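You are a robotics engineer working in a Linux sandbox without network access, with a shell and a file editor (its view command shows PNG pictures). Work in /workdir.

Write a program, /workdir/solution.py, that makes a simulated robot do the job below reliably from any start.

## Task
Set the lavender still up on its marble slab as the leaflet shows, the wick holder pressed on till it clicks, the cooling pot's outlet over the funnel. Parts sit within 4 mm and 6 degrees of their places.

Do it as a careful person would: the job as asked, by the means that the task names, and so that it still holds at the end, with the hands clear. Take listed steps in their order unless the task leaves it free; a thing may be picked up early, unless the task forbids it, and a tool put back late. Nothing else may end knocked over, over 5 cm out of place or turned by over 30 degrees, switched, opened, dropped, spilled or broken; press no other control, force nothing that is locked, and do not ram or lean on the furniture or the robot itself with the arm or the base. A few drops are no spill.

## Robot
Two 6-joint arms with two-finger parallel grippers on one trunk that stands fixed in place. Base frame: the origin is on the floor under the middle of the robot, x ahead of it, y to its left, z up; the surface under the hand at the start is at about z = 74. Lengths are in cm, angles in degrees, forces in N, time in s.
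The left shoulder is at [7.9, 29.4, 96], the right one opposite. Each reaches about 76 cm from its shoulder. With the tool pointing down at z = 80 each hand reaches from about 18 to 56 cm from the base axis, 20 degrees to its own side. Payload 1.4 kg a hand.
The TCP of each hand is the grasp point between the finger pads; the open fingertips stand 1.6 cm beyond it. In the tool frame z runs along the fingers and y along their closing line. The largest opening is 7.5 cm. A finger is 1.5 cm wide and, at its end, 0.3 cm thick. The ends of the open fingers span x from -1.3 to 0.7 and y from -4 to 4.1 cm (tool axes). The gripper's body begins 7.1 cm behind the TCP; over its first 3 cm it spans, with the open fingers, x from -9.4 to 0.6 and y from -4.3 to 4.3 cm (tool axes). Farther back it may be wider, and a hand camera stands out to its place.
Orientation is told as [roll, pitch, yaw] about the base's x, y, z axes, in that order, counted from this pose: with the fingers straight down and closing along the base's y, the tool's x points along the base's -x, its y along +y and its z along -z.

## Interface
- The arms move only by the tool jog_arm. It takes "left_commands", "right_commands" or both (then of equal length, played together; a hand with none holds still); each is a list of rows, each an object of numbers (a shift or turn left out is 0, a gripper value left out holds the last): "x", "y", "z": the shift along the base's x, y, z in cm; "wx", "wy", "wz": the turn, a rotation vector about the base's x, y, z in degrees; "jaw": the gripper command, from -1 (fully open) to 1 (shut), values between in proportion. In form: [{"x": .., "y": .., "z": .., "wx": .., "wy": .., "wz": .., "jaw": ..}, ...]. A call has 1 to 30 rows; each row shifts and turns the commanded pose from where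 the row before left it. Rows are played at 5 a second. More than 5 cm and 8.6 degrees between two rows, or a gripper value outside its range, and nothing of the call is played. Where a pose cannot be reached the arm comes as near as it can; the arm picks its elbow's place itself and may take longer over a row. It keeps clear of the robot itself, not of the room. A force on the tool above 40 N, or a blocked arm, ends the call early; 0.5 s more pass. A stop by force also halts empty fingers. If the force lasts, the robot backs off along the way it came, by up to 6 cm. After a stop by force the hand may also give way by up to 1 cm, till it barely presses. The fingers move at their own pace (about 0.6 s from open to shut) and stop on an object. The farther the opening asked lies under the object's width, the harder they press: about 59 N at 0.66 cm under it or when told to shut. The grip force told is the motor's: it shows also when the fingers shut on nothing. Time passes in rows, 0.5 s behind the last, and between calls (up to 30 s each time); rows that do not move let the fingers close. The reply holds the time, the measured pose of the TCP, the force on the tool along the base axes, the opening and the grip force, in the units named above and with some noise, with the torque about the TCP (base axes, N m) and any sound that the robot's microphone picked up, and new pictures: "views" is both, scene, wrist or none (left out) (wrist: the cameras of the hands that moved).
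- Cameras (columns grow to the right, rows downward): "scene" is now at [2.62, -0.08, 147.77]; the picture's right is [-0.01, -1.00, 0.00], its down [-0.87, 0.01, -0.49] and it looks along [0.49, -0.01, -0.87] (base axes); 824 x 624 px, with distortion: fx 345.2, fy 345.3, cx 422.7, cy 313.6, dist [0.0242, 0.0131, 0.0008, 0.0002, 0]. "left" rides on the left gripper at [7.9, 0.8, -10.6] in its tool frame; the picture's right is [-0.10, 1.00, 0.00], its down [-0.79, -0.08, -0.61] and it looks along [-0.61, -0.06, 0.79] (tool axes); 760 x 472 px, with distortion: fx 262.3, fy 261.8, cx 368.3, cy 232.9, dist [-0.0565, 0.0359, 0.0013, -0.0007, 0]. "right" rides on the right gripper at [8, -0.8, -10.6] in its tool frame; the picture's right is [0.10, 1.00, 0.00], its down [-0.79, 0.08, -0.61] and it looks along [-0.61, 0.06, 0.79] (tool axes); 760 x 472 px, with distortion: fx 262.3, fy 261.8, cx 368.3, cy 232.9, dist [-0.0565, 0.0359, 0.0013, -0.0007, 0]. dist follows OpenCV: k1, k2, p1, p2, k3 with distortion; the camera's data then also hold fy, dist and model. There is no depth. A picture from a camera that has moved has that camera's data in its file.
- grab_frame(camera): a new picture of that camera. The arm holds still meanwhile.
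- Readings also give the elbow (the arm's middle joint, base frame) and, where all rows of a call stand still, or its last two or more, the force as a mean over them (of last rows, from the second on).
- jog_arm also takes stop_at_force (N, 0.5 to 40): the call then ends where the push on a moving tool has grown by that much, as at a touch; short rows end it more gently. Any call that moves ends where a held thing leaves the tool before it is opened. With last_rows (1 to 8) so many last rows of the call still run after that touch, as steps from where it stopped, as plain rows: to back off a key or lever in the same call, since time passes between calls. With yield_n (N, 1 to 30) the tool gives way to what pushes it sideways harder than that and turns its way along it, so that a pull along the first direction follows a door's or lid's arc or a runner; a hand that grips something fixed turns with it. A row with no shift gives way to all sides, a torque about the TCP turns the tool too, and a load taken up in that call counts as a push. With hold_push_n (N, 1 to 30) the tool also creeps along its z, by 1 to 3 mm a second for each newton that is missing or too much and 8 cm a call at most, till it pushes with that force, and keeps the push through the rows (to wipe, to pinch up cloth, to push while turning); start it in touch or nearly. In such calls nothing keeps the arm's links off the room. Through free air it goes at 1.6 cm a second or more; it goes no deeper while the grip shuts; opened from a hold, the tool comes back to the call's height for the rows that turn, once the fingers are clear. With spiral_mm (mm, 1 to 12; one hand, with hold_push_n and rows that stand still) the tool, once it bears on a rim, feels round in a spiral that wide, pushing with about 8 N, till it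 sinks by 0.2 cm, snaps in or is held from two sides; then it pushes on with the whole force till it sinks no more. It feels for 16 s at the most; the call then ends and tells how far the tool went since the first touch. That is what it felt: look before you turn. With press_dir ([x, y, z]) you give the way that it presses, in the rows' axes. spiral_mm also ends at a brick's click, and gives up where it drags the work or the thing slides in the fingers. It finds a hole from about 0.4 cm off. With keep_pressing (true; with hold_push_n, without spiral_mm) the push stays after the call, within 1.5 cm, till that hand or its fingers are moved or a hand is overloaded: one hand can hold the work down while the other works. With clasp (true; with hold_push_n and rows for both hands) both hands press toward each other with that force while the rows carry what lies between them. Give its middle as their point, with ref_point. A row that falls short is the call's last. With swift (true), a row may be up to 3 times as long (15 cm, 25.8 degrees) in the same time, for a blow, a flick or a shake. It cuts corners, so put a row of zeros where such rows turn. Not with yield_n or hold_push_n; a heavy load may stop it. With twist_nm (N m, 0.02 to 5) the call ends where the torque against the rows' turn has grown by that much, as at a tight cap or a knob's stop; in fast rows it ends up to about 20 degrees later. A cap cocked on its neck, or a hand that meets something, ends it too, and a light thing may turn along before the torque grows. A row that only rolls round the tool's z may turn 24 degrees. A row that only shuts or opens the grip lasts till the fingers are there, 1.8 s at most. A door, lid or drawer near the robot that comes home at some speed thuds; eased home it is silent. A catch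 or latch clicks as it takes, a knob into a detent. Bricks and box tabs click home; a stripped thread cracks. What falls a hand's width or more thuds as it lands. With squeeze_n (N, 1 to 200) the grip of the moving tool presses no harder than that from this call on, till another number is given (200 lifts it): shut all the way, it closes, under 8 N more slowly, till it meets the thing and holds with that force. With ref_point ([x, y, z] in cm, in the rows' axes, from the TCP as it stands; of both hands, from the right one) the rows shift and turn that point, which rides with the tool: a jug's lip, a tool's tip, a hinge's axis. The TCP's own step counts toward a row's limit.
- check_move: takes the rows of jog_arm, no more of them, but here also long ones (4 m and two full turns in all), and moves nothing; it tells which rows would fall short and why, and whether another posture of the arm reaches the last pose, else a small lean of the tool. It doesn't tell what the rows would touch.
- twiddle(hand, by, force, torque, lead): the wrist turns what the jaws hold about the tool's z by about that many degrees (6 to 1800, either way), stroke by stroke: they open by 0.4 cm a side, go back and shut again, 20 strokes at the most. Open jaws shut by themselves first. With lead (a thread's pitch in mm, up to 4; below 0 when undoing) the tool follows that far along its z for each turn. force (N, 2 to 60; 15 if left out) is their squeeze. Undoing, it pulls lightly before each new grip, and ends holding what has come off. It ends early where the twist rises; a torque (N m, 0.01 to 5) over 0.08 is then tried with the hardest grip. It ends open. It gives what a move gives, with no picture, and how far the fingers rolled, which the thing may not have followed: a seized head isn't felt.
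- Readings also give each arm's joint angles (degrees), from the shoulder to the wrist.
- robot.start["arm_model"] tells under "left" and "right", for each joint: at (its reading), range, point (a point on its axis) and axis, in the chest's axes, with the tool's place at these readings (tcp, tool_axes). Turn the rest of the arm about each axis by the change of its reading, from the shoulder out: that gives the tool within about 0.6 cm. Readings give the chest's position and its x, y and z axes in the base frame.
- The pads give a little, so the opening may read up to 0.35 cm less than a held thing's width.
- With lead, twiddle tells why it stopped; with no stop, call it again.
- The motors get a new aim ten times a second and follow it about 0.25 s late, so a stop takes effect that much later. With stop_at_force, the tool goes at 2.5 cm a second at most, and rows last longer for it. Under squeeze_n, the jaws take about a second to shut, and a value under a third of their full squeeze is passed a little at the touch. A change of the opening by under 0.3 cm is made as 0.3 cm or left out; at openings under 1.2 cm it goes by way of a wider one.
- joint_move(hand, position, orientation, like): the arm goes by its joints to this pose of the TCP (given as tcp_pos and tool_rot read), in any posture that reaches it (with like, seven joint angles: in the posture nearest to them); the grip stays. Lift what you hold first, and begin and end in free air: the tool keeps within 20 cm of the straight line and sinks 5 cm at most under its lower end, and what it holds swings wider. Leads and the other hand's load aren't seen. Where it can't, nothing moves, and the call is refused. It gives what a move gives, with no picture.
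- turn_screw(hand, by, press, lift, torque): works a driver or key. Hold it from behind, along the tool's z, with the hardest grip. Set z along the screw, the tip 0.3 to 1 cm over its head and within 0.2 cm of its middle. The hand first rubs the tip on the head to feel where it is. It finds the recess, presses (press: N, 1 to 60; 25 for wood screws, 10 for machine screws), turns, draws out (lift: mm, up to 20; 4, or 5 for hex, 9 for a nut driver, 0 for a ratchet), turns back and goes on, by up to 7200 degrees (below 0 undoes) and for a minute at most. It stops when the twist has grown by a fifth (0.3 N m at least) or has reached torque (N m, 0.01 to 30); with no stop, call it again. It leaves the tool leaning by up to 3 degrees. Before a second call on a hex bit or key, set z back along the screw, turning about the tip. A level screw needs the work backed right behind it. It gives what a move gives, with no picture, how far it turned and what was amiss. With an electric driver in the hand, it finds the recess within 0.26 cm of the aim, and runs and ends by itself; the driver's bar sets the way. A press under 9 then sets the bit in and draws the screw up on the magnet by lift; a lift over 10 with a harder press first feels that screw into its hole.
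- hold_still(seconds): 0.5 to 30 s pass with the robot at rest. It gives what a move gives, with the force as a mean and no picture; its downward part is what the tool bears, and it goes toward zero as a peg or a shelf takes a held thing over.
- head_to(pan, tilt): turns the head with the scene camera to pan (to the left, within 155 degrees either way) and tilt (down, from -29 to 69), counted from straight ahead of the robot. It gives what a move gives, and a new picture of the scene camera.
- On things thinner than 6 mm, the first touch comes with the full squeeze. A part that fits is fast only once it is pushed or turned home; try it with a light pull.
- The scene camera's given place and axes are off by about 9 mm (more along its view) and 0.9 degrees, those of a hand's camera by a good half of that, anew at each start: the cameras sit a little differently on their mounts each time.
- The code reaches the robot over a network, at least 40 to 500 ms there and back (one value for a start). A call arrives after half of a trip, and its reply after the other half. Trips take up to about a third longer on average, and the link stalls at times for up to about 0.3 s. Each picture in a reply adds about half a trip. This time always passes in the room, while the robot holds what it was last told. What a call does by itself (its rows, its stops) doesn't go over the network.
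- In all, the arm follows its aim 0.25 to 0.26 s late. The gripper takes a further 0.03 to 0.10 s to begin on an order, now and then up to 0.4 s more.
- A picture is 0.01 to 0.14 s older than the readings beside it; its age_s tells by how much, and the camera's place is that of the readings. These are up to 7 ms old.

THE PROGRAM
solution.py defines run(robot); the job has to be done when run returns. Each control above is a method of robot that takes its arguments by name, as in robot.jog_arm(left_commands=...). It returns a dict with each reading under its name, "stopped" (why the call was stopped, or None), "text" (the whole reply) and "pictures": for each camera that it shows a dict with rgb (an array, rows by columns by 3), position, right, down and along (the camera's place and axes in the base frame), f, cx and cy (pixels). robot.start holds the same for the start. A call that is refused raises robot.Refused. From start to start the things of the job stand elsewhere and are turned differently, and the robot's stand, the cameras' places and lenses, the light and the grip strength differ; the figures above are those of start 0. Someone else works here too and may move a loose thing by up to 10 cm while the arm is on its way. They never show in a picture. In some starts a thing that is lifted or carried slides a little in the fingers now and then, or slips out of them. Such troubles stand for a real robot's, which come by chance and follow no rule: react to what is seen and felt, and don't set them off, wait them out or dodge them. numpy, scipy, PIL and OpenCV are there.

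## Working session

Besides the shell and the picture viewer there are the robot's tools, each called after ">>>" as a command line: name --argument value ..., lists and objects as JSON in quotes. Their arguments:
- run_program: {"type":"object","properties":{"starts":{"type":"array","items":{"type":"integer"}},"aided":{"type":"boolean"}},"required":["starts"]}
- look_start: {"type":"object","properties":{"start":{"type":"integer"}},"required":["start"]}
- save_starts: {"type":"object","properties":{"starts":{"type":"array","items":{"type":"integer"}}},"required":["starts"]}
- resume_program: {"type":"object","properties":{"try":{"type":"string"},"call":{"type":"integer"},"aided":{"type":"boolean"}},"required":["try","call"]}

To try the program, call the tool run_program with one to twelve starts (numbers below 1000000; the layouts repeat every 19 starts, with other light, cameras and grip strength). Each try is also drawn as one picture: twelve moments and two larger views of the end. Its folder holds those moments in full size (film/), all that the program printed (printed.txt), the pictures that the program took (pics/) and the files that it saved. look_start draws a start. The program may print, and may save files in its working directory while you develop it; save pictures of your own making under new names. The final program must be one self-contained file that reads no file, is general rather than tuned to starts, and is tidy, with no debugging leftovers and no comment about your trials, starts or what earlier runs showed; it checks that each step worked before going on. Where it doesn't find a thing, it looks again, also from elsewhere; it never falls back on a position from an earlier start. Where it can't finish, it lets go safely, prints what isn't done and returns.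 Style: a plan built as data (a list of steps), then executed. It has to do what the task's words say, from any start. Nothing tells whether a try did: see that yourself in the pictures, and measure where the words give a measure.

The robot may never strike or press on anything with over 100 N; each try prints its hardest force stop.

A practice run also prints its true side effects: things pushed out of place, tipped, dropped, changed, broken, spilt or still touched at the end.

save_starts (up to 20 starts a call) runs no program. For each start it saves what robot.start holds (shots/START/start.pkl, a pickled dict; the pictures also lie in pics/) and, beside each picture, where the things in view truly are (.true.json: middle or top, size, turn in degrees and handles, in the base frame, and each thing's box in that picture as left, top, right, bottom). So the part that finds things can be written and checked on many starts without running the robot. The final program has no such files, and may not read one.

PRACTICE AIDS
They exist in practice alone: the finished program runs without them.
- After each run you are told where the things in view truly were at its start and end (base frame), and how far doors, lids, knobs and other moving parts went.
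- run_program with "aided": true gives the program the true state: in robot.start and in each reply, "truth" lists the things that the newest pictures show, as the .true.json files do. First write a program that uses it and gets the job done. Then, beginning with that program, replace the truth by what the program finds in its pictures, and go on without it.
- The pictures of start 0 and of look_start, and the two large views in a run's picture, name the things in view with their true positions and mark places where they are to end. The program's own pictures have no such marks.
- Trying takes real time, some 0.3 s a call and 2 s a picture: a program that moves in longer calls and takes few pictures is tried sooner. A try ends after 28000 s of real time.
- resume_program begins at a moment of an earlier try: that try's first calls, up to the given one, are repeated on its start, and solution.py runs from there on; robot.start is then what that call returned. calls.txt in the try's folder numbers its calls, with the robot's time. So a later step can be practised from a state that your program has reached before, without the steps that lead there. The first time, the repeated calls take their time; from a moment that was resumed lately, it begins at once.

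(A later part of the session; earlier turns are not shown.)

```bash
cd /workdir/dev; cat src/10_geometry.py src/20_arm.py src/30_kit.py
```

```text
"""Sets the lavender still up on its marble slab, step by step as the leaflet shows.

The head camera finds the parts by colour and outline. The hand cameras then fit the edges of
the parts' shapes; a Kalman filter turns these fits into the poses of the parts and into the
errors of the arms and cameras. Every part is gripped, carried along a checked route, lined up
with its seat by sight, set down and looked at again before the next one is begun.

Lengths are in cm. Poses are 4 x 4 matrices, joint angles are in degrees.
"""
from collections import Counter
from contextlib import suppress
from copy import deepcopy
from dataclasses import dataclass, replace
from functools import cache, cached_property
from itertools import chain, islice, product

import cv2
import numpy as np
from numpy.lib.stride_tricks import sliding_window_view
from scipy.linalg import block_diag
from scipy.ndimage import gaussian_filter1d, map_coordinates
from scipy.optimize import linear_sum_assignment
from scipy.sparse.csgraph import dijkstra
from scipy.spatial.transform import Rotation

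TABLE = 74.0
UP = np.array([0.0, 0.0, 1.0])
LEVEL = np.array([1.0, 1.0, 0.0])


class Trouble(Exception):
    """An action did not work; the step may be tried again."""


# ------------------------------------------------------------------------------ rigid motions

def norm(v):
    return np.sqrt(np.sum(np.square(v), axis=-1))


def unit(v):
    return v / (norm(v)[..., None] + 1e-12)


def skew(v):
    return np.array([[0, -v[2], v[1]], [v[2], 0, -v[0]], [-v[1], v[0], 0]], float)


def rotation(vector):
    return cv2.Rodrigues(np.asarray(vector, float))[0]


def rotation_vector(matrix):
    return Rotation.from_matrix(matrix).as_rotvec()


def pose(at=(0, 0, 0), axes=np.eye(3)):
    at = np.asarray(at, float)
    result = np.zeros(np.broadcast_shapes(at.shape[:-1], axes.shape[:-2]) + (4, 4))
    result[..., :3, :3], result[..., :3, 3], result[..., 3, 3] = axes, at, 1
    return result


def about(axis, degrees):
    """Rotation matrices about one axis, for one angle or many."""
    angle, k = np.radians(degrees)[..., None, None], skew(axis)
    return np.eye(3) + np.sin(angle) * k + (1 - np.cos(angle)) * (k @ k)


def standing(at, yaw=0.0):
    return pose(at, about(UP, yaw))


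def raised(frames, height):
    result = frames + np.zeros(np.shape(height) + (4, 4))
    result[..., 2, 3] += height
    return result


def apply(frame, points):
    return points @ np.swapaxes(frame[..., :3, :3], -1, -2) + frame[..., None, :3, 3]


def local(frame, points):
    return (points - frame[:3, 3]) @ frame[:3, :3]


def nudged(frame, motion):
    """The frame shifted by motion[:3] and turned by motion[3:] about its own origin."""
    return pose(frame[:3, 3] + motion[:3], rotation(motion[3:]) @ frame[:3, :3])


def motion_between(start, end):
    return np.r_[end[:3, 3] - start[:3, 3], rotation_vector(end[:3, :3] @ start[:3, :3].T)]


def carried(lever):
    """Maps the small motion of a point of a rigid body to that of a point a lever further."""
    result = np.eye(6)
    result[:3, 3:] = -skew(lever)
    return result


def spreads(shift, turn):
    """A covariance from deviations in cm and degrees, each given for all three axes or for each."""
    return np.diag(np.r_[np.broadcast_to(shift, 3), np.radians(np.broadcast_to(turn, 3))] ** 2)


def heading(vector):
    return np.degrees(np.arctan2(vector[..., 1], vector[..., 0]))


def lean(frame):
    return np.degrees(np.arccos(np.clip(frame[..., 2, 2], -1, 1)))


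def is_fallen(frame):
    return lean(frame) > 10


def wrapped(angle, period=360.0):
    return (angle + period / 2) % period - period / 2


# ------------------------------------------------------------------------------------- shapes

AT_FOOT = 0.3
GRAZING = 0.7


class Lathe:
    """A body of revolution. Its profile runs anticlockwise through (r, z) or (r, z, weight).

    The weight tells how well the crease at that corner shows in pictures; unless it is given,
    only sharp corners show. Outlines always show, but shadows blur them at the foot.
    """
    CELL, BORDER = 0.1, 11.0

    def __init__(self, paint, profile, frame=np.eye(4), clarity=1.0):
        self.paint, self.frame, self.clarity = paint, frame, clarity
        self.rz = np.array([corner[:2] for corner in profile], float)
        self.run = np.diff(self.rz, axis=0)
        self.normal = unit(self.run[:, ::-1] * [1, -1])
        around = np.vstack([self.normal[-1], self.normal, self.normal[0]])
        sharp = np.sum(around[:-1] * around[1:], axis=1) < 0.5
        self.crease = np.array([c[2] if len(c) > 2 else s for c, s in zip(profile, sharp)], float)
        self.floor = self.rz[:, 1].min() - self.BORDER
        self.field = None

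    def edges(self, eye, gap):
        """Points, directions and weights of the creases and outlines that face the eye."""
        reach, azimuth = np.hypot(eye[0], eye[1]), np.arctan2(eye[1], eye[0])
        level = np.sum(self.normal * (self.rz[:-1] - [0, eye[2]]), axis=1)
        rows = [np.zeros((0, 7))]
        for i, (r, z) in enumerate(self.rz[:-1]):
            if r > 0 and self.crease[i] >= 0:
                count = max(12, int(2 * np.pi * r / gap))
                a = (np.arange(count) + 0.5) * 2 * np.pi / count
                before, after = (self.normal[j, 0] * reach * np.cos(a) > level[j] for j in (i - 1, i))
                weight = ((before ^ after) + (before & after) * self.crease[i]) * (1 if z else AT_FOOT)
                cos, sin = np.cos(a + azimuth), np.sin(a + azimuth)
                rows.append(np.c_[r * cos, r * sin, z + 0 * a, -sin, cos, 0 * a, weight])
            if abs(level[i]) < self.normal[i, 0] * reach:
                count = max(1, round(norm(self.run[i]) / gap))
                rs, zs = (self.rz[i] + (np.arange(count)[:, None] + 0.5) / count * self.run[i]).T
                dr, dz = unit(self.run[i])
                for a in azimuth + np.array([1, -1]) * np.arccos(level[i] / (self.normal[i, 0] * reach)):
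                    tail = np.tile([dr * np.cos(a), dr * np.sin(a), dz, GRAZING], (count, 1))
                    rows.append(np.c_[rs * np.cos(a), rs * np.sin(a), zs, tail])
        return np.vstack(rows)

    def hides(self, points, eye):
        ray, length = unit(eye - points), norm(eye - points)[:, None]
        rise = np.where(abs(self.run[:, 1]) < 1e-4, 1e-4, self.run[:, 1])
        slope = self.run[:, 0] / rise
        r0, r1 = self.rz[:-1, 0] + slope * (points[:, 2:] - self.rz[:-1, 1]), slope * ray[:, 2:]
        a = np.sum(ray[:, :2] ** 2, axis=1)[:, None] - r1 * r1 + 1e-12
        b = np.sum(points[:, :2] * ray[:, :2], axis=1)[:, None] - r0 * r1
        square = b * b - a * (np.sum(points[:, :2] ** 2, axis=1)[:, None] - r0 * r0)
        hit = np.zeros(len(points), bool)
        for sign in (1, -1):
            t = (sign * np.sqrt(np.maximum(square, 0)) - b) / a
            share = (points[:, 2:] + t * ray[:, 2:] - self.rz[:-1, 1]) / rise
            hit |= ((square > 1e-7) & (t > 0.06) & (t < length) & (share >= 0) & (share <= 1)).any(1)
        return hit

    def distance(self, points):
        if self.field is None:
            corners = (self.rz - [0, self.floor]) / self.CELL
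            inside = np.zeros(np.ceil(corners.max(0) + self.BORDER / self.CELL).astype(int)[::-1], np.uint8)
            cv2.fillPoly(inside, [np.round(corners * 16).astype(np.int32)], 1, shift=4)
            self.field = self.CELL * (cv2.distanceTransform(1 - inside, cv2.DIST_L2, 0)
                                      - cv2.distanceTransform(inside, cv2.DIST_L2, 0))
        cells = np.array([points[:, 2] - self.floor, norm(points[:, :2])]) / self.CELL
        return map_coordinates(self.field, cells, order=1, mode="nearest")

    def skin(self, gap):
        """Points spread over the surface."""
        rows = []
        for corner, run in zip(self.rz, self.run):
            count = int(norm(run) / gap) + 1
            for r, z in corner + (np.arange(count)[:, None] + 0.5) / count * run:
                a = np.linspace(0, 2 * np.pi, int(2 * np.pi * r / gap) + 3, endpoint=False) + 7 * z
                rows.append(np.c_[r * np.cos(a), r * np.sin(a), z + 0 * a])
        return np.vstack(rows)


def rod(paint, start, end, radius, clarity=1.0):
    run = np.subtract(end, start, dtype=float)
    axis = np.cross(UP, run)
    frame = pose(start, rotation(unit(axis + [1e-9, 0, 0]) * np.arctan2(norm(axis), run[2])))
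    return Lathe(paint, [(0, 0), (radius, 0, -1), (radius, norm(run), -1), (0, norm(run))], frame, clarity)


def tube(paint, bends, radius, clarity=1.0):
    return [rod(paint, (a[0], 0, a[1]), (b[0], 0, b[1]), radius, clarity) for a, b in zip(bends, bends[1:])]


def ring(paint, inner, outer, low, high, x=0.0, crease=1.0, clarity=1.0):
    corners = [(inner, low), (outer, low), (outer, high), (inner, high), (inner, low)]
    return Lathe(paint, [(r, z, crease) for r, z in corners], pose((x, 0, 0)), clarity)


class Block:
    """A box between two corners."""

    def __init__(self, paint, low, high, frame=np.eye(4), crease=1.0, clarity=1.0):
        self.paint, self.frame, self.crease, self.clarity = paint, frame, crease, clarity
        self.low, self.high = np.array(low, float), np.array(high, float)

    def edges(self, eye, gap):
        rows = []
        faces = ((self.low, eye < self.low), (self.high, eye > self.high))
        for axis, (first, first_shows), (second, second_shows) in product(range(3), faces, faces):
            start, direction = self.low.copy(), np.eye(3)[axis]
            start[axis - 1], start[axis - 2] = first[axis - 1], second[axis - 2]
            length = (self.high - self.low)[axis]
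            count = int(length / gap) + 1
            points = start + (np.arange(count)[:, None] + 0.5) / count * length * direction
            weight = (0, 1, self.crease)[int(first_shows[axis - 1]) + int(second_shows[axis - 2])]
            rows.append(np.c_[points, np.tile(np.r_[direction, weight * (1 if start[2] else AT_FOOT)], (count, 1))])
        return np.vstack(rows)

    def hides(self, points, eye):
        ray = eye - points + 1e-9
        a, b = (self.low + 0.02 - points) / ray, (self.high - 0.02 - points) / ray
        enter, leave = np.minimum(a, b).max(1), np.maximum(a, b).min(1)
        return (enter < leave) & (leave > 0) & (enter < 1)

    def distance(self, points):
        beyond = np.maximum(self.low - points, points - self.high)
        return norm(np.maximum(beyond, 0)) + np.minimum(beyond.max(1), 0)

    def skin(self, gap):
        ticks = [np.linspace(a, b, int((b - a) / gap) + 2) for a, b in zip(self.low, self.high)]
        points = np.array(list(product(*ticks)))
        return points[self.distance(points) > -1e-6]


class Part:
    """A rigid thing made of shapes, with the ways in which it may be gripped.

    Its origin lies under its upright axis. Turning it about that axis by `period` degrees
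    changes nothing; 0 stands for a round part. It is found by its `paint` around the point
    `mark`, and it goes into its seat by its `feet`. Its `tip` is the point that shows its yaw.
    Its `weight` is in N. On its side it `lies` at some tilts, with a `spin` either way about its
    own axis; then its `spare_grips` serve too. The more `gloss` it has, the less its size in a
    picture tells about its distance.
    """

    def __init__(self, paint, shapes, grips=(), weight=0.0, period=0, feet=((0, 0, 0),), mark=None, tip=None,
                 lies=(90,), spin=0, gloss=1.0, spare_grips=()):
        self.paint, self.shapes, self.grips, self.weight, self.period = paint, shapes, grips, weight, period
        self.feet, self.tip, self.gloss = np.array(feet, float), tip, gloss
        self.fallen_grips = [form for grip in (*grips, *spare_grips) for form in grip.anyhow()]
        self.lying = sorted(set(product(lies, (spin, -spin))))
        self.skin = np.vstack([apply(shape.frame, shape.skin(1.5)) for shape in shapes])
        self.height = self.skin[:, 2].max()
        self.middle = (self.skin.min(0) + self.skin.max(0)) / 2
        self.radius = norm(self.skin - self.middle).max()
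        self.mark = self.middle if mark is None else np.array(mark, float)

    @cache
    def resting(self, tilt=0, spin=0):
        """Its pose on a level top at the origin, with its mark right above that."""
        axes = about((0, 1, 0), tilt) @ about(UP, spin)
        lowest = min(apply(pose(axes=axes) @ shape.frame, shape.skin(0.15))[:, 2].min() for shape in self.shapes) if tilt else 0
        return pose(np.r_[-(axes @ self.mark)[:2], -lowest], axes)

    def edges(self, eye, gap):
        rows = []
        for shape in self.shapes:
            found = shape.edges(local(shape.frame, eye), gap)
            rows.append(np.c_[apply(shape.frame, found[:, :3]), found[:, 3:6] @ shape.frame[:3, :3].T,
                              found[:, 6] * shape.clarity])
        rows = np.vstack(rows)
        rows = rows[rows[:, 6] > 0.01]
        return rows[~self.hides(rows[:, :3], eye)]

    def hides(self, points, eye):
        return np.any([s.hides(local(s.frame, points), local(s.frame, eye)) for s in self.shapes], axis=0)

    def distance(self, points):
        return np.min([s.distance(local(s.frame, points)) for s in self.shapes], axis=0)


# ---------------------------------------------------------------------------------- arm model

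SIDES = {"left": 1, "right": -1}
JOINT_LOW = np.array([-143, -83, 25, -84, 8, -113])
JOINT_HIGH = np.array([168, 113, 165, 84, 172, 113])
STRAIGHT_AHEAD = np.array([0, 0, 90, 0, 90, 0])
POINTING_DOWN = np.diag([-1.0, 1.0, -1.0])
WIDEST = 7.5
PAD = np.array([-0.2, 0, 0.9])
FINGERTIP = np.array([(0.7, 0, 1.85), (-0.55, 0, 1.85)])
MOUNTS = {"left": pose((7.95, 0.78, -10.59), rotation((-0.4964, -0.5471, 1.6018))),
          "right": pose((7.97, -0.76, -10.58), rotation((-0.5333, -0.4837, 1.4157)))}
# One finger's outline as its camera sees it: x, y outward from the pad, z in the tool frame.
FINGER = np.array([(-4.8, 0.02, -4.2), (-1.6, 0, 0.47), (-0.52, 0, 1.58), (0.48, 0, 1.56),
                   (0.57, 0.21, 1.49), (0.6, 0.68, -1.24), (0.58, 1.89, -4.07)])


def aim(azimuth, pitch):
    """Tool axes with a level closing line, leaning by pitch from straight down toward azimuth."""
    return about(UP, azimuth) @ about((0, -1, 0), pitch) @ POINTING_DOWN


def drawn_back(tools, distance, axial):
    """Tool poses drawn back along the fingers, or else straight up."""
    return tools @ pose(-np.multiply.outer(distance, UP)) if axial else raised(tools, distance)


def finger_spheres():
    rows = []
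    for z in (1.65, 1.05, 0.3, -0.5, -1.4, -2.4, -3.5, -4.7, -6.0):
        radius = np.interp(z, (-6.0, -4.1, -1.3, 1.5), (1.5, 1.05, 0.42, 0.17))
        front, back = 0.7 - radius, np.interp(z, (-6.5, 0.4, 1.6), (-8.3, -1.5, -0.4)) + radius
        count = int((front - back) / max(0.6, 1.5 * radius)) + 2
        rows += [(x, radius, z, radius) for x in np.linspace(front, back, count)]
    return np.array(rows)
< truncated lines 342-350 >
...       self.pivots = self.base + [(0, 0, 0), (2, 0, 0), (2, 0, 26.4), (26.5, 0, 32.4), (33.9, 0, 32.4), (33.9, 0, 32.4)]
        self.axes = np.array([(0, 0, -side), (0, 1, 0), (0, 1, 0), (0, 1, 0), (0, 0, side), (-side, 0, 0)], float)
        self.tip = pose(self.base + (50.53, 0, 28), np.array([[0, 0, 1], [0, 1, 0], [-1, 0, 0.0]]))
        self.limbs = [(1, [(2, 0, z, 5) for z in (8, 14, 20)] + [(2, 0, 26.4, 6.5)]),
                      (2, [(x, 0, 32.4, 4.2) for x in (4, 9, 14, 18, 22, 26.5)]),
                      (3, [(33.9, 0, 39.4, 4.7), (30, 0, 36, 3)]),
                      (4, [(33.9, 0, 32.4, 4.0)])]
        camera = apply(MOUNTS[hand], np.array(list(product((-0.5, 0.5), (-0.5, 0.5), (-1.55, -0.55)))))
        stalk = np.linspace(camera.mean(0), (-2, 0, -13.5), 8)[1:]
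        body = [(x, y, -8.4, 1.9) for x in (-1, -4.4, -7.8) for y in (-2.9, 0, 2.9)]
        self.hand = np.array(body + [(-4.4, 0, -11, 3.4), (-4.4, 0, -13.8, 3.4)]
                             + [(*point, 0.62) for point in np.vstack([camera, stalk])])
        self.finger = finger_spheres()
        self.limb_count = sum(len(rows) for _, rows in self.limbs)

    def frames(self, joints):
        """How each link has moved from the straight-ahead posture."""
        result, frame = [], np.eye(4)
        for pivot, axis, angle in zip(self.pivots, self.axes, np.moveaxis(joints - STRAIGHT_AHEAD, -1, 0)):
            turn = about(axis, angle)
            frame = frame @ pose(pivot - turn @ pivot, turn)
            result.append(frame)
        return result

    def tool(self, joints):
        return self.frames(joints)[-1] @ self.tip

    def jacobian(self, joints, point):
        """The motion of a point that rides with the tool, for each degree of each joint."""
        frames = np.array(self.frames(joints))
        axes = np.einsum("jab,jb->ja", frames[:, :3, :3], self.axes)
        pivots = apply(frames, self.pivots[:, None])[:, 0]
        return np.radians(np.c_[np.cross(axes, point - pivots), axes].T)

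    def weight_moments(self, joints):
        """The torque of the arm's own weight on each joint, in N m."""
        frames = self.frames(joints)
        links = ((1, (2, 0, 13), 14), (2, (14, 0, 30), 10), (3, (32, 0, 35), 4.5), (4, (34, 0, 32), 4), (5, (42, 0, 31.5), 7))
        return sum(-weight / 100 * np.degrees(self.jacobian(joints, apply(frames[k], self.base + at)[0])[2])
                   * (np.arange(6) <= k) for k, at, weight in links)

    def solve(self, tools):
        """The joint angles for tool poses; NaN where they are out of reach."""
        x, z = tools[..., :3, 0], tools[..., :3, 2]
        wrist = tools[..., :3, 3] - 16.63 * z - 4.4 * x - self.base
        azimuth = heading(wrist)
        axes = about(UP, -azimuth) @ tools[..., :3, :3]
        swing = np.degrees(np.arcsin(np.clip(axes[..., 1, 2], -1, 1)))
        dip = np.arctan2(-axes[..., 2, 2], axes[..., 0, 2])
        rest = about(UP, -swing) @ about((0, 1, 0), -np.degrees(dip)) @ axes
        roll = np.degrees(np.arctan2(rest[..., 1, 0], -rest[..., 2, 0]))
        out, up = norm(wrist[..., :2]) - 2 - 7.4 * np.cos(dip), wrist[..., 2] + 7.4 * np.sin(dip)
        upper, lower = 26.4, np.hypot(24.5, 6)
        cosine = (out ** 2 + up ** 2 - upper ** 2 - lower ** 2) / (2 * upper * lower)
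        bend = np.arccos(np.where(abs(cosine) <= 1, cosine, np.nan))
        shoulder = np.degrees(np.arctan2(out, up) - np.arctan2(lower * np.sin(bend), upper + lower * np.cos(bend)))
        elbow = np.degrees(bend + np.arctan2(6, 24.5))
        return np.stack([-self.side * azimuth, shoulder, elbow, np.degrees(dip) - shoulder - elbow + 90,
                         90 + self.side * swing, -self.side * roll], axis=-1)

    def spheres(self, joints, opening, load=np.zeros((0, 3))):
        """Centres and radii: first the fingers, then a load given in the tool frame, hand, arm."""
        frames = self.frames(joints)
        finger = self.finger + [0, opening / 2, 0, 0]
        riding = np.vstack([finger, finger * [1, -1, 1, 1], np.c_[load, np.zeros(len(load))], self.hand])
        groups = [(frames[-1] @ self.tip, riding)]
        groups += [(frames[link], np.array(rows) + np.r_[self.base, 0]) for link, rows in self.limbs]
        return (np.concatenate([apply(frame, rows[:, :3]) for frame, rows in groups], axis=-2),
                np.concatenate([rows[:, 3] for _, rows in groups]))


def joint_room(joints):
    """Degrees left to the nearest joint limit; negative where a pose is out of reach."""
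    return np.nan_to_num(np.minimum(joints - JOINT_LOW, JOINT_HIGH - joints).min(-1), nan=-1)


LINKAGES = {hand: Linkage(hand) for hand in SIDES}




# ------------------------------------------------------------------------------------ the kit

AZIMUTHS = np.arange(0, 360, 5.0)
PITCHES = np.r_[-180:16:15, 25, 35, 42, 47, 50, 52, 54, 55, 56, 58, 59.5, 61, 65, 70, 75:180:15]


@dataclass(frozen=True)
class Grip:
    """A grip across an upright band: its width, and how far down the fingertips reach.

    A pinch on a wall lies `beside` the part's axis by the wall's radius. A `meagre` grip
    catches only the top of the band with the pads' ends; it serves where no other can be reached.
    The fingers lean against the band's axis within the range of `pitches`, pass it by their `bite`
    at most, and open by some `play` more than the width. A band that is not upright has an
    `origin`: x and z in the part's frame, and the tilt of its axis.
    """
    width: float
    tips: float
    beside: float = 0.0
    squeeze: float = 60.0
    pitches: tuple = (-30, 75)
    meagre: bool = False
    bite: float = 2.0
    play: float = 2.0
    origin: tuple = (0, 0, 0)

    @property
    def opening(self):
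        return min(self.width + self.play, WIDEST)

    @cached_property
    def tools(self):
        """Tool poses in the part's frame, a row for each pitch and a column for each azimuth."""
        axes = aim(*np.meshgrid(AZIMUTHS, PITCHES[PITCHES == PITCHES.clip(*self.pitches)]))
        pad = PAD + (0, 0, 0.35 * self.meagre)
        height = self.tips + np.maximum((axes[..., 2, :] @ (pad - FINGERTIP).T).max(-1), 1.7 - pad[2])
        inward = unit(axes[..., 2] * LEVEL)
        excess = np.maximum((inward[..., None, :] @ axes @ (FINGERTIP - pad).T).max(-1) - self.bite, 0)
        band = pose((self.origin[0], 0, self.origin[1]), about((0, 1, 0), self.origin[2]))
        return band @ pose(height[..., None] * UP - excess * inward + axes @ ((0, self.beside, 0) - pad), axes)

    def anyhow(self):
        """The forms of this grip that serve for a part that does not stand."""
        if self.beside:
            return [replace(self, pitches=(-50, 50))]
        around = replace(self, pitches=(-180, 180), play=1.4)
        return [around] * (not self.meagre) + [replace(around, meagre=True, bite=0.45)]


def wall_grips(width, tips, radius):
    return [Grip(width, tips, side * radius, pitches=(-30, 50)) for side in (1, -1)]


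KIT = {
    "slab": Part("white", [
        Block("white", (-15.49, -6.78, 0), (15.49, 6.78, 1.33), crease=0.6),
        ring("brass", 2.42, 3.58, 1.33, 2, x=-9.3, crease=0.6, clarity=2),
        ring("brass", 3.0, 3.21, 1.33, 2, x=4.21, crease=0.6, clarity=2),
        ring("brass", 2.32, 2.5, 1.33, 2, x=11.44, crease=0.6, clarity=2),
    ], period=360),
    "burner": Part("brass", [
        Lathe("brass", [(0, 0), (2.03, 0), (2.2, 0.18), (2.2, 2.07, 1), (1.76, 2.4), (0.6, 2.4, 0.5),
                        (0.6, 3.08), (0.48, 3.2, 0.4), (0, 3.2)]),
    ], [Grip(4.4, 1.0), Grip(4.4, 1.3, meagre=True)], weight=0.7),
    "wick holder": Part("grey", [
        Lathe("steel", [(0, 0), (1.05, 0), (1.05, 1.3), (0, 1.3)]),
        ring("grey", 0, 1.05, 1.28, 1.3, clarity=0),
        Lathe("white", [(0, 1.3), (0.33, 1.3, 0.3), (0.33, 1.9), (0, 1.9)]),
    ], [Grip(2.1, 0.2), Grip(2.1, 0.55, meagre=True)], weight=0.1),
    "trivet": Part("black", [
        *(ring("black", 3.85, 4.25, low, low + 0.97, crease=0.15) for low in (0, 4.83)),
        *(Block("black", (3.88, -0.68, 0.97), (4.17, 0.68, 4.83), standing((0, 0, 0), yaw), crease=0)
          for yaw in (45, 135, 225, 315)),
    ], wall_grips(0.5, 4.1, 4.03), weight=1.5, period=90),
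    "boiler": Part("copper", [
        Lathe("copper", [(0, 0), (3.6, 0), (3.6, 0.72, 0), (4.45, 0.72, 0), (4.94, 1.98), (4.94, 3.13),
                         (4.21, 4.59), (2.9, 5.58, 1), (2.9, 7.4), (2.65, 7.4, 1), (2.56, 7.1),
                         (2.56, 0.7, 0), (0, 0.7)]),
    ], [Grip(5.85, 5.8)], weight=2.3, lies=(115,)),
    "column": Part("copper", [
        Lathe("copper", [(1.87, 0, 0), (2.31, 0), (2.31, 1.2, 0), (2.88, 1.2), (2.88, 5.72), (2.64, 5.72, 1),
                         (2.56, 5.4), (2.56, 1.45, 0), (1.87, 1.45, 0), (1.87, 0, 0)]),
    ], [Grip(5.8, 3.4)], weight=0.7),
    "sieve": Part("purple", [
        Lathe("steel", [(0, 0), (2.4, 0), (2.4, 2.8), (0.3, 2.8, 0), (0.3, 4.6, 0), (0.65, 4.6), (0.65, 6), (0, 6)]),
        ring("purple", 0.4, 2.1, 2.8, 2.9, clarity=0),
    ], [Grip(1.3, 4.4)], weight=0.4),
    "dome": Part("copper", [
        Lathe("copper", [(0, 0), (2.3, 0), (2.3, 1, 0), (2.88, 1, 0), (3.39, 1.84), (3.39, 2.79),
                         (2.53, 3.91), (1.14, 4.98, 1), (1.14, 6.6), (0.83, 6.6, 0.3), (0.69, 6.4, 1),
                         (0.69, 5, 0), (0, 5)]),
    ], [Grip(2.32, 5.1)], weight=1.0, lies=(121,)),
    "flask": Part("blue", [
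        Lathe("blue", [(0, 0), (1.9, 0), (2.1, 0.24), (2.1, 2.37, 0.7), (0.91, 3.46, 0.3), (0.93, 5), (0.7, 5, 0.5),
                       (0.59, 4.83), (0.59, 3, 0), (0, 3)]),
    ], [Grip(2.0, 3.55, squeeze=22)], weight=0.5, gloss=3),
    "funnel": Part("white", [
        Lathe("white", [(0, 0), (0.4, 0), (0.54, 0.22), (0.54, 0.9), (1.8, 2.1, 1), (1.8, 2.92),
                        (1.48, 2.92), (1.48, 2.13, 0.5), (0.15, 1.1), (0, 1.1)]),
    ], [Grip(3.6, 1.4, squeeze=22), Grip(3.6, 2.0, squeeze=22, meagre=True)], weight=0.1, lies=(56, 90)),
    "pedestal": Part("walnut", [
        Lathe("walnut", [(0, 0), (2.66, 0), (2.79, 0.18), (2.79, 0.93, 0.7), (1.57, 2.16, 0.3), (1.57, 4.39),
                         (2.79, 5.59, 1), (2.79, 7), (2.23, 7, 0.3), (2.07, 6.8, 0.7), (2.07, 6.41, 0.5), (0, 6.41)]),
    ], [Grip(5.6, 5.1)], weight=0.95),
    "pot": Part("copper", [
        Lathe("copper", [(0, 0), (1.9, 0), (1.9, 0.6, 0), (3.42, 0.6), (3.42, 7.2), (3.53, 7.53), (3.2, 7.53, 1),
                         (3.13, 7.2), (3.13, 0.9, 0), (0, 0.9)]),
        *tube("brass", [(3.3, 1.96), (6.9, 1.74), (7.2, 1.45), (7.2, 1)], 0.28, clarity=2.5),
    ], wall_grips(0.45, 5.4, 3.27), spare_grips=[Grip(6.84, 4.2)], weight=1.3, period=360, mark=(0, 0, 3.8), tip=(6, 0, 2.2), lies=(89,), spin=64),
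    "coil": Part("copper", [
        Lathe("brass", [(0, 0), (3, 0), (3, 0.28, 0.5), (0, 0.28)]),
        ring("copper", 1.6, 2.45, 0.28, 6.2, clarity=0),
        rod("brass", (0, 0, 6.2), (0, 0, 8.42), 0.48),
        Lathe("brass", [(0, 8.42), (1.14, 8.42), (1.14, 10.5), (0.83, 10.5, 0.3), (0.69, 10.3, 1),
                        (0.69, 9, 0), (0, 9)]),
    ], [Grip(2.3, 8.35)], spare_grips=[Grip(0.96, 6.5)], weight=1.1, lies=(96,)),
    "pipe": Part("copper", [
        Lathe("brass", [(0, 4.7), (0.45, 4.7), (0.57, 4.9), (0.57, 5.88, 0), (1.03, 5.88, 0.3), (1.03, 6.26),
                        (0.77, 6.26, 0), (0.77, 9.48), (0.48, 9.48, 0.5), (0.48, 8.2, 0), (0, 8.2)]),
        Lathe("brass", [(0, 0), (0.45, 0), (0.57, 0.2), (0.57, 1.18, 0), (1.03, 1.18, 0.3), (1.03, 1.7), (0, 1.7)],
              pose((13.52, 0, 0))),
        *tube("copper", [(0.3, 7.16), (4.54, 7.87), (10.32, 6.19), (13.08, 4.68), (13.54, 3.8), (13.52, 1.7)], 0.55),
    ], [Grip(1.6, 6.7), Grip(1.6, 7.95)], spare_grips=[Grip(1.1, -0.9, origin=(7.4, 7.04, 106))], weight=1.0, period=360, feet=[(0, 0, 4.7), (13.52, 0, 0)], tip=(14.2, 0, 3),
        lies=(98,), spin=86, mark=(6.75, 0, 7.2)),
    "thermometer": Part("white", [
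        Lathe("steel", [(0, 0), (0.16, 0), (0.27, 0.2), (0.27, 1.2, 0), (1.49, 1.2), (1.48, 2.3), (0, 2.3)]),
        ring("white", 0, 1.4, 2.29, 2.31, clarity=0),
    ], [Grip(3.05, 0.7, squeeze=22), *(Grip(3.05, tips, squeeze=22, meagre=True) for tips in (1.45, 1.8))], weight=0.25, lies=(42, 90)),
    "pipe rest": Part("wood", [
        Block("wood", (-2.25, -7.02, 0), (15.78, 2.0, 1.76), crease=0.5),
        Lathe("wood", [(0, 1.76), (1.27, 1.76, 0), (1.27, 6.48), (0, 6.48)]),
    ], period=360, mark=(6.75, -2.5, 1.76)),
    "leaflet": Part("white", [
        Block("white", (-21, 0, 0.1), (21, 0.3, 30.6), pose(axes=about((1, 0, 0), -29.0))),
        Block("card", (-17, 10, 0), (17, 19.3, 14), clarity=0),
    ], period=360, mark=(0, 3, 5)),
}


@dataclass(frozen=True)
class Step:
    """Puts a part on its seat, a point in the frame of what it stands on, `depth` deep in it.

    On its way down it has to come `over` things of that height. A part with a second foot
    has that `also` in another part. `turn` is its yaw against the slab, the pipe rest or, on
    the bare table, the robot. The play in a wide seat is used to keep the stack `plumb` over
    that point of the slab. A `snug` part binds in its seat as long as it is held; it is let go
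    as soon as its foot is in, and slides home. On the bare table a part may also `lie`.
    """
    part: str
    onto: str
    seat: tuple
    depth: float
    over: float = 0.0
    clicks: bool = False
    also: str = ""
    turn: float = 0.0
    plumb: tuple = ()
    snug: bool = False
    lie: tuple = ()

    @property
    def approach(self):
        """The height above the seat from which the part goes straight down."""
        return max(self.depth, self.over) + 2.0

    @property
    def entered(self):
        """The height above the seat under which the part is surely in, and may be let go."""
        if not self.onto:
            return 0.8
        return self.depth - 0.08 if self.snug else np.clip(0.45 * self.depth, 0.3, 0.6)


FIRE_RING, COOLER_RING, FLASK_RING = (-9.3, 0, 1.36), (4.21, 0, 1.36), (11.44, 0, 1.36)
PLAN = [
    Step("burner", "slab", FIRE_RING, 0.64),
    Step("wick holder", "burner", (0, 0, 2.4), 0.8, clicks=True),
    Step("trivet", "slab", FIRE_RING, 0.64, over=4.3),
    Step("boiler", "trivet", (0, 0, 5.06), 0.74, plumb=FIRE_RING),
    Step("column", "boiler", (0, 0, 6.17), 1.2, plumb=FIRE_RING),
    Step("sieve", "column", (0, 0, 1.48), 4.25),
    Step("dome", "column", (0, 0, 4.72), 1.0, over=2.8, plumb=FIRE_RING),
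    Step("flask", "slab", FLASK_RING, 0.64),
    Step("funnel", "flask", (0, 0, 3.82), 1.18, snug=True),
    Step("pedestal", "slab", COOLER_RING, 0.64),
    Step("pot", "pedestal", (0, 0, 6.41), 0.6, plumb=COOLER_RING),
    Step("coil", "pot", (0, 0, 0.92), 6.6, plumb=COOLER_RING),
    Step("pipe", "dome", (0, 0, 0.7), 1.2, also="coil"),
    Step("thermometer", "pipe", (0, 0, 8.33), 1.15),
]
PIPE_AT_REST = Step("pipe", "pipe rest", (0, 0, 0.6), 1.2)
PIPE_TURNS = (0, 20, -40, 40, -60, 60, -90, 90, 120, -120)
```

```bash
cd /workdir/dev; cat src/70_plan.py src/72_grips.py
```

```text
# ----------------------------------------------------------------------------------- planning

FAR = 4.0
TRAVEL_GAP = 2.6
PACE = np.array([0.2, 0.2, 0.16, 0.13, 0.13, 0.13])
TRUNK = Part("black", [Block("black", (-12, -46, 70), (17.3, 46, 87)), Block("black", (-6, -7, 87), (7, 7, 155)),
                       *(rod("black", (6, 30 * side, 87), (6, 30 * side, 100), 8.5) for side in SIDES.values())])
PARKED = {hand: LINKAGES[hand].solve(pose((25, 48 * side, 100), aim(40.0 * side, 0.0))) for hand, side in SIDES.items()}
OTHER = {"left": "right", "right": "left"}


class Room:
    """What one arm has to keep clear of, with the opening and the load that it has."""

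    def __init__(self, scene, hand, things, opening, load=np.zeros((0, 3)), other_posture=None):
        self.linkage, self.things, self.opening, self.load = LINKAGES[hand], things, opening, load
        self.bias, self.shift = scene.bias(hand, scene.postures[hand][0]), scene.errors[hand][BASE]
        self.tried = [apply(tool, 10 * np.eye(3)) for used, tool in scene.tried if used == hand]
        other = LINKAGES[OTHER[hand]]
        centres, radii = other.spheres(PARKED[OTHER[hand]] if other_posture is None else other_posture, WIDEST)
        self.other_arm = [(centre, radius + 2) for centre, radius in zip(centres, radii) if radius > 3]

    def gaps(self, joints):
        """The spheres' centres at these readings, and how far each is from touching anything."""
        centres, radii = self.linkage.spheres(joints + self.bias, self.opening, self.load)
        centres += self.shift
        points, size = centres.reshape(-1, 3), np.tile(radii, len(joints))
        gap = np.minimum(points[:, 2] - TABLE - size, FAR)
        for part, frame in self.things:
            near = norm(points - apply(frame, part.middle)) < part.radius + size + FAR
            if near.any():
                gap[near] = np.minimum(gap[near], part.distance(local(frame, points[near])) - size[near])
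        for centre, radius in self.other_arm:
            gap = np.minimum(gap, norm(points - centre) - radius - size)
        gap = gap.reshape(centres.shape[:2])
        count = len(radii) - self.linkage.limb_count
        hand = centres[:, :count]
        own = [TRUNK.distance(hand.reshape(-1, 3)).reshape(-1, count)]
        own += [norm(hand - centres[:, k, None]) - radii[k] + 1 for k in range(count, count + 8)]
        gap[:, :count] = np.minimum(gap[:, :count], np.min(own, axis=0) - radii[:count])
        return centres, gap

    def awkwardness(self, tools, lifts, care=1.0, axial=False):
        """How ill the arm is placed at tool poses and drawn back from them; infinite where it can't be there."""
        spare, slant = np.inf, 180 - lean(tools)
        for along_fingers in (False, True)[:1 + axial]:
            ways = pose(-self.shift) @ drawn_back(tools[..., None, :, :], np.array(lifts), along_fingers)
            joints = self.linkage.solve(ways) - self.bias
            spare = np.minimum(spare, joint_room(joints).min(-1))
        bend = joints[..., 2].min(-1) - JOINT_LOW[2]
        cost = 3 * np.exp(-abs(spare) / 9) + 4 * np.exp(-abs(bend) / 14) + 0.5 * (slant / 50) ** 2
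        cost += sum(2.5 * np.exp(-norm(apply(tools, 10 * np.eye(3)) - marks).max(-1) / 3) for marks in self.tried)
        cost = np.where((spare > 2.5 * care) & (slant < 92), cost, np.inf)
        within = np.isfinite(cost)
        if within.any():
            gaps = self.gaps(joints[within].reshape(-1, 6))[1].reshape(within.sum(), len(lifts), -1).min(1)
            fingers, rest = np.split(gaps, [2 * len(self.linkage.finger)], axis=1)
            rest = rest.min(1)
            blocked = (fingers.min(1) < 0.08 * care) | (rest < 0.4 * care)
            cramped = 0.1 * np.exp(-abs(fingers) / 0.4).sum(1) + 5 * np.exp(-abs(rest) / 1.1) + 5 * np.exp(-abs(rest) / 0.3)
            cost[within] += np.where(blocked, np.inf, cramped)
        return cost

    def route(self, start, goal, random):
        """Waypoints from one posture to another by a lazily checked road map, and a safe speed."""
        ends = np.array([start, goal])
        end_centres, end_gaps = self.gaps(ends)

        def clear(postures):
            centres, gap = self.gaps(postures)
            away = norm(centres[:, None] - end_centres)
            return (gap >= np.minimum((end_gaps - 0.25 + 0.1 * margin * away).min(1), margin)).all(1)

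        def passable(a, b):
            return clear(np.linspace(a, b, int(abs(b - a) @ PACE * 2) + 3)[1:-1]).all()

        margin = TRAVEL_GAP
        if passable(start, goal):
            return ends, 1.0
        lifts = self.linkage.solve(raised(self.linkage.tool(ends)[:, None], np.array([3, 6, 10, 15, 21, 28])))
        for count, spread, margin in ((50, 0.6, TRAVEL_GAP), (160, 1.0, 1.9), (300, 1.5, 1.2)):
            strays = start + random.uniform(-0.1, 1.1, (count, 1)) * (goal - start)
            strays += spread * random.normal((0, -12, -5, 8, 0, 0), (14, 18, 20, 22, 14, 20), (count, 6))
            nodes = np.vstack([lifts.reshape(-1, 6), strays])
            nodes = nodes[joint_room(nodes) > 2]
            nodes = np.vstack([ends, nodes[clear(nodes)]])
            cost, checked = norm((nodes[:, None] - nodes) * PACE) + 1.0, set()
            cost[0, 1] = cost[1, 0] = np.inf
            for _ in range(120):
                length, before = dijkstra(cost, indices=0, return_predecessors=True)
                if np.isinf(length[1]):
                    break
                path = [1]
                while path[0] != 0:
                    path.insert(0, before[path[0]])
                for a, b in zip(path, path[1:]):
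                    if (a, b) not in checked and not passable(nodes[a], nodes[b]):
                        cost[a, b] = cost[b, a] = np.inf
                        break
                    checked.add((a, b))
                else:
                    return nodes[path], margin / TRAVEL_GAP
        raise Trouble("no free way for the arm")


EASY, BEARABLE = 3.2, 8.0


@dataclass
class Transfer:
    """One way to take a part to a seat: the hand, its grip, and the tool's pose in the part's frame."""
    cost: float
    step: Step
    hand: str = ""
    grip: Grip = None
    tool: np.ndarray = None

    @property
    def axial(self):
        """Whether the hand comes and goes along its fingers, as for a fallen part, rather than straight down and up."""
        return self.grip not in KIT[self.step.part].grips

    @property
    def rise(self):
        """How far the hand draws back from the part to be clear of it."""
        part = KIT[self.step.part]
        return max(min(part.radius + 1, 7) if self.axial else part.height - self.grip.tips + 2.2, 4.5)

    @property
    def lifts(self):
        """The heights above the seat at which the arm has to have room."""
        return 0, 1.5, max(self.step.approach, self.rise)


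def seat(scene, step):
    """The pose that a part has when it sits in its seat."""
    if not step.onto:
        return standing(step.seat, step.turn) @ KIT[step.part].resting(*step.lie)
    at = apply(scene.frame(step.onto), np.array(step.seat))[0]
    if step.also:
        span = (apply(scene.frame(step.also), KIT[step.also].height * UP)[0] - at) * LEVEL
        return standing(at + (span - unit(span) * KIT[step.part].feet[1, 0]) / 2, heading(span))
    base = scene.frame("pipe rest" if step.onto == "pipe rest" else "slab")
    return standing(at, heading(base[:3, 0]) + step.turn)


@cache
def strangeness(part, hand, grip):
    """A cost for each tool pose of a grip: if it is meagre, and if its camera would miss the part's tip."""
    cost = np.full(grip.tools.shape[:2], 2.0 * grip.meagre)
    for index in np.ndindex(cost.shape) if part.tip else ():
        eye, tip = grip.tools[index] @ MOUNTS[hand], np.array([part.tip], float)
        right, down, along = local(eye, tip)[0]
        in_view = abs(right) < 1.2 * along and -0.78 * along < down < 0.33 * along
        cost[index] += 1.5 * (not in_view or part.shapes[0].hides(tip, eye[:3, 3])[0])
    return cost


def stopovers(scene, name, random, lying=False):
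    """Places where a part can be put down, upright or on its side, to be gripped anew."""
    if name == "pipe" and not lying:
        stops = [replace(PIPE_AT_REST, turn=turn) for turn in PIPE_TURNS if "pipe rest" in scene.things]
    else:
        stops = [Step(name, "", (x, y, TABLE), 0.3, turn=turn, lie=lie)
                 for x, y, turn in random.uniform((33, -35, 0), (58, 35, 360), (200, 3))
                 for lie in (KIT[name].lying if lying else [()])]
    for stop in stops:
        skin = apply(seat(scene, stop), KIT[name].skin)
        if all(other.distance(local(frame, skin)).min() > 2.5 for other, frame in scene.placed(name, stop.onto)):
            yield stop


def next_transfer(scene, step, random):
    """The least awkward way to a part's seat where that is easy, else to the best stopover, else None.

    A fallen part that can't well be stood up is first laid down in a handier way.
    """
    part, others = KIT[step.part], scene.placed(step.part)

    def pose_at(place):
        return seat(scene, place) if place else scene.frame(step.part)

    @cache
    def costs(place, hand, grip, taking):
        way, frame = Transfer(np.inf, place or step, hand, grip), pose_at(place)
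        room = Room(scene, hand, others + [(part, frame)], grip.opening)
        if taking:
            return room.awkwardness(frame @ grip.tools, (0, 1.5, way.rise), 0.3, way.axial) + strangeness(part, hand, grip)
        cost = room.awkwardness(frame @ grip.tools, way.lifts, axial=way.axial)
        return np.min([np.roll(cost, k, axis=1) for k in range(0, len(AZIMUTHS), max(part.period // 5, 1))], axis=0)

    def easiest(start, goal):
        ways = []
        for hand, grip in product(SIDES, part.fallen_grips if is_fallen(pose_at(start)) else part.grips):
            cost = costs(start, hand, grip, True)
            if np.isfinite(cost).any():
                cost = cost + costs(goal, hand, grip, False)
            ways.append(Transfer(cost.min(), goal, hand, grip, grip.tools.reshape(-1, 4, 4)[cost.argmin()]))
        return min(ways, key=lambda way: way.cost)

    best = easiest(None, step)
    lowest, upright = best.cost, list(islice(stopovers(scene, step.part, random), 10))
    for stop in chain(upright, islice(stopovers(scene, step.part, random, lying=True), 40 * is_fallen(pose_at(None)))):
        if lowest < (BEARABLE if stop.lie else EASY):
            break
        leg, toll = easiest(None, stop), 2.0 if stop.lie else 0.7
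        if leg.cost + toll < lowest:
            onward = min(easiest(stop, goal).cost for goal in [step] + upright * bool(stop.lie))
            if max(leg.cost, onward) + toll < lowest:
                best, lowest = leg, max(leg.cost, onward) + toll
    return best if np.isfinite(lowest) else None


def lookouts(scene, spot, distance):
    """Hands and tool poses from which to look at a spot, the handiest first, with the ways to their cameras."""
    axes = aim(*np.meshgrid(np.arange(0, 360, 30.0), (0.0, 20.0, 40.0))).reshape(-1, 3, 3)
    ways = []
    for hand, (farther, toll) in product(SIDES, ((0, 0), (6, 2), (14, 4))):
        tools = pose(spot - (distance + farther) * axes[..., 2], axes)
        for cost, tool in zip(Room(scene, hand, scene.placed(), WIDEST).awkwardness(tools, (0,)), tools):
            eye = (tool @ MOUNTS[hand])[:3, 3]
            if np.isfinite(cost):
                hidden = any(part.hides(local(frame, spot[None]), local(frame, eye))[0] for part, frame in scene.placed())
                ways.append((cost + toll + 8 * hidden, hand, tool, unit(eye - spot)))
    return [way[1:] for way in sorted(ways, key=first)]


class Landing:
    """The way of a held part down into a seat, at the yaw that suits the arm best as the part now hangs."""

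    def __init__(self, arm, transfer):
        self.arm, self.scene, self.transfer, self.step = arm, arm.scene, transfer, transfer.step
        self.name, self.part = self.step.part, KIT[self.step.part]
        turns = standing((0, 0, 0), np.arange(0, 360.0, self.part.period or 5))
        tools = seat(self.scene, self.step) @ turns @ np.linalg.inv(self.scene.frames[self.name])
        room = Room(self.scene, arm.hand, self.scene.placed(self.name), transfer.grip.opening)
        costs = room.awkwardness(tools, transfer.lifts, 0.3, transfer.axial)
        self.cost, self.turn, self.aside = costs.min(), turns[costs.argmin()], np.zeros(3)

    @property
    def goal(self):
        goal = seat(self.scene, self.step) @ self.turn
        if self.step.plumb:
            off = (apply(self.scene.frame("slab"), np.array(self.step.plumb))[0] - goal[:3, 3]) * LEVEL
            goal = pose(unit(off) * min(norm(off), 0.1)) @ goal
        return pose(self.aside) @ goal

    @property
    def height(self):
        """How far the part's highest foot is above its seat."""
        return (apply(self.scene.frame(self.name), self.part.feet) - apply(self.goal, self.part.feet))[:, 2].max()

    @property
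    def foot(self):
        """The middle of the part's feet in the tool frame."""
        return apply(self.scene.frames[self.name], self.part.feet).mean(0)

    def tool(self, lift):
        return raised(self.goal, lift) @ np.linalg.inv(self.scene.frames[self.name])

    def trim(self, tool, upright, tolerance, tries):
        weights = np.r_[1, 1, upright, np.array([3, 3, 3 if self.part.period else 0.5]) + np.ptp(self.part.feet[:, 0]) / 3]
        self.arm.trim(tool, self.foot, weights, tolerance, tries)

    def poise(self, aside):
        """Holds the part just over the rim, so that the shoulder alone, the steadiest joint, takes it in.

        It aims a little short, because the soft wrist lets a part that meets something slide outward.
        """
        arm = self.arm
        slopes = arm.linkage.jacobian(arm.joints, apply(arm.tool, self.foot)[0])[:3]
        yielding = slopes @ (slopes[2] / STIFFNESS)
        self.aside = aside - 0.06 * unit(yielding) * LEVEL
        entering = arm.posture(self.tool(self.step.depth - 0.2))
        entering[1] += 0.5 / slopes[2, 1]
        self.trim(self.scene.tool(arm.hand, entering), 0.45, 0.11, 4)

    def sink(self):
        """Lowers the part, past the rim in short steps that can't force it, till it is home or stuck."""
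        stuck = 0
        for _ in range(12):
            height = self.height
            if height < 0.2 or stuck == 2 or (stuck and self.step.snug and height < self.step.entered):
                break
            if height < max(self.step.depth - 0.55, 0.62):
                self.arm.glide(self.tool(max(height - 2.2, 0)), stride=0.5)
            else:
                self.trim(self.tool(height - 0.5 - 0.2 * stuck * (not self.step.snug)), 1, 0, 1)
            stuck = stuck + 1 if self.height > height - (0.25 if self.step.snug else 0.12) else 0
```

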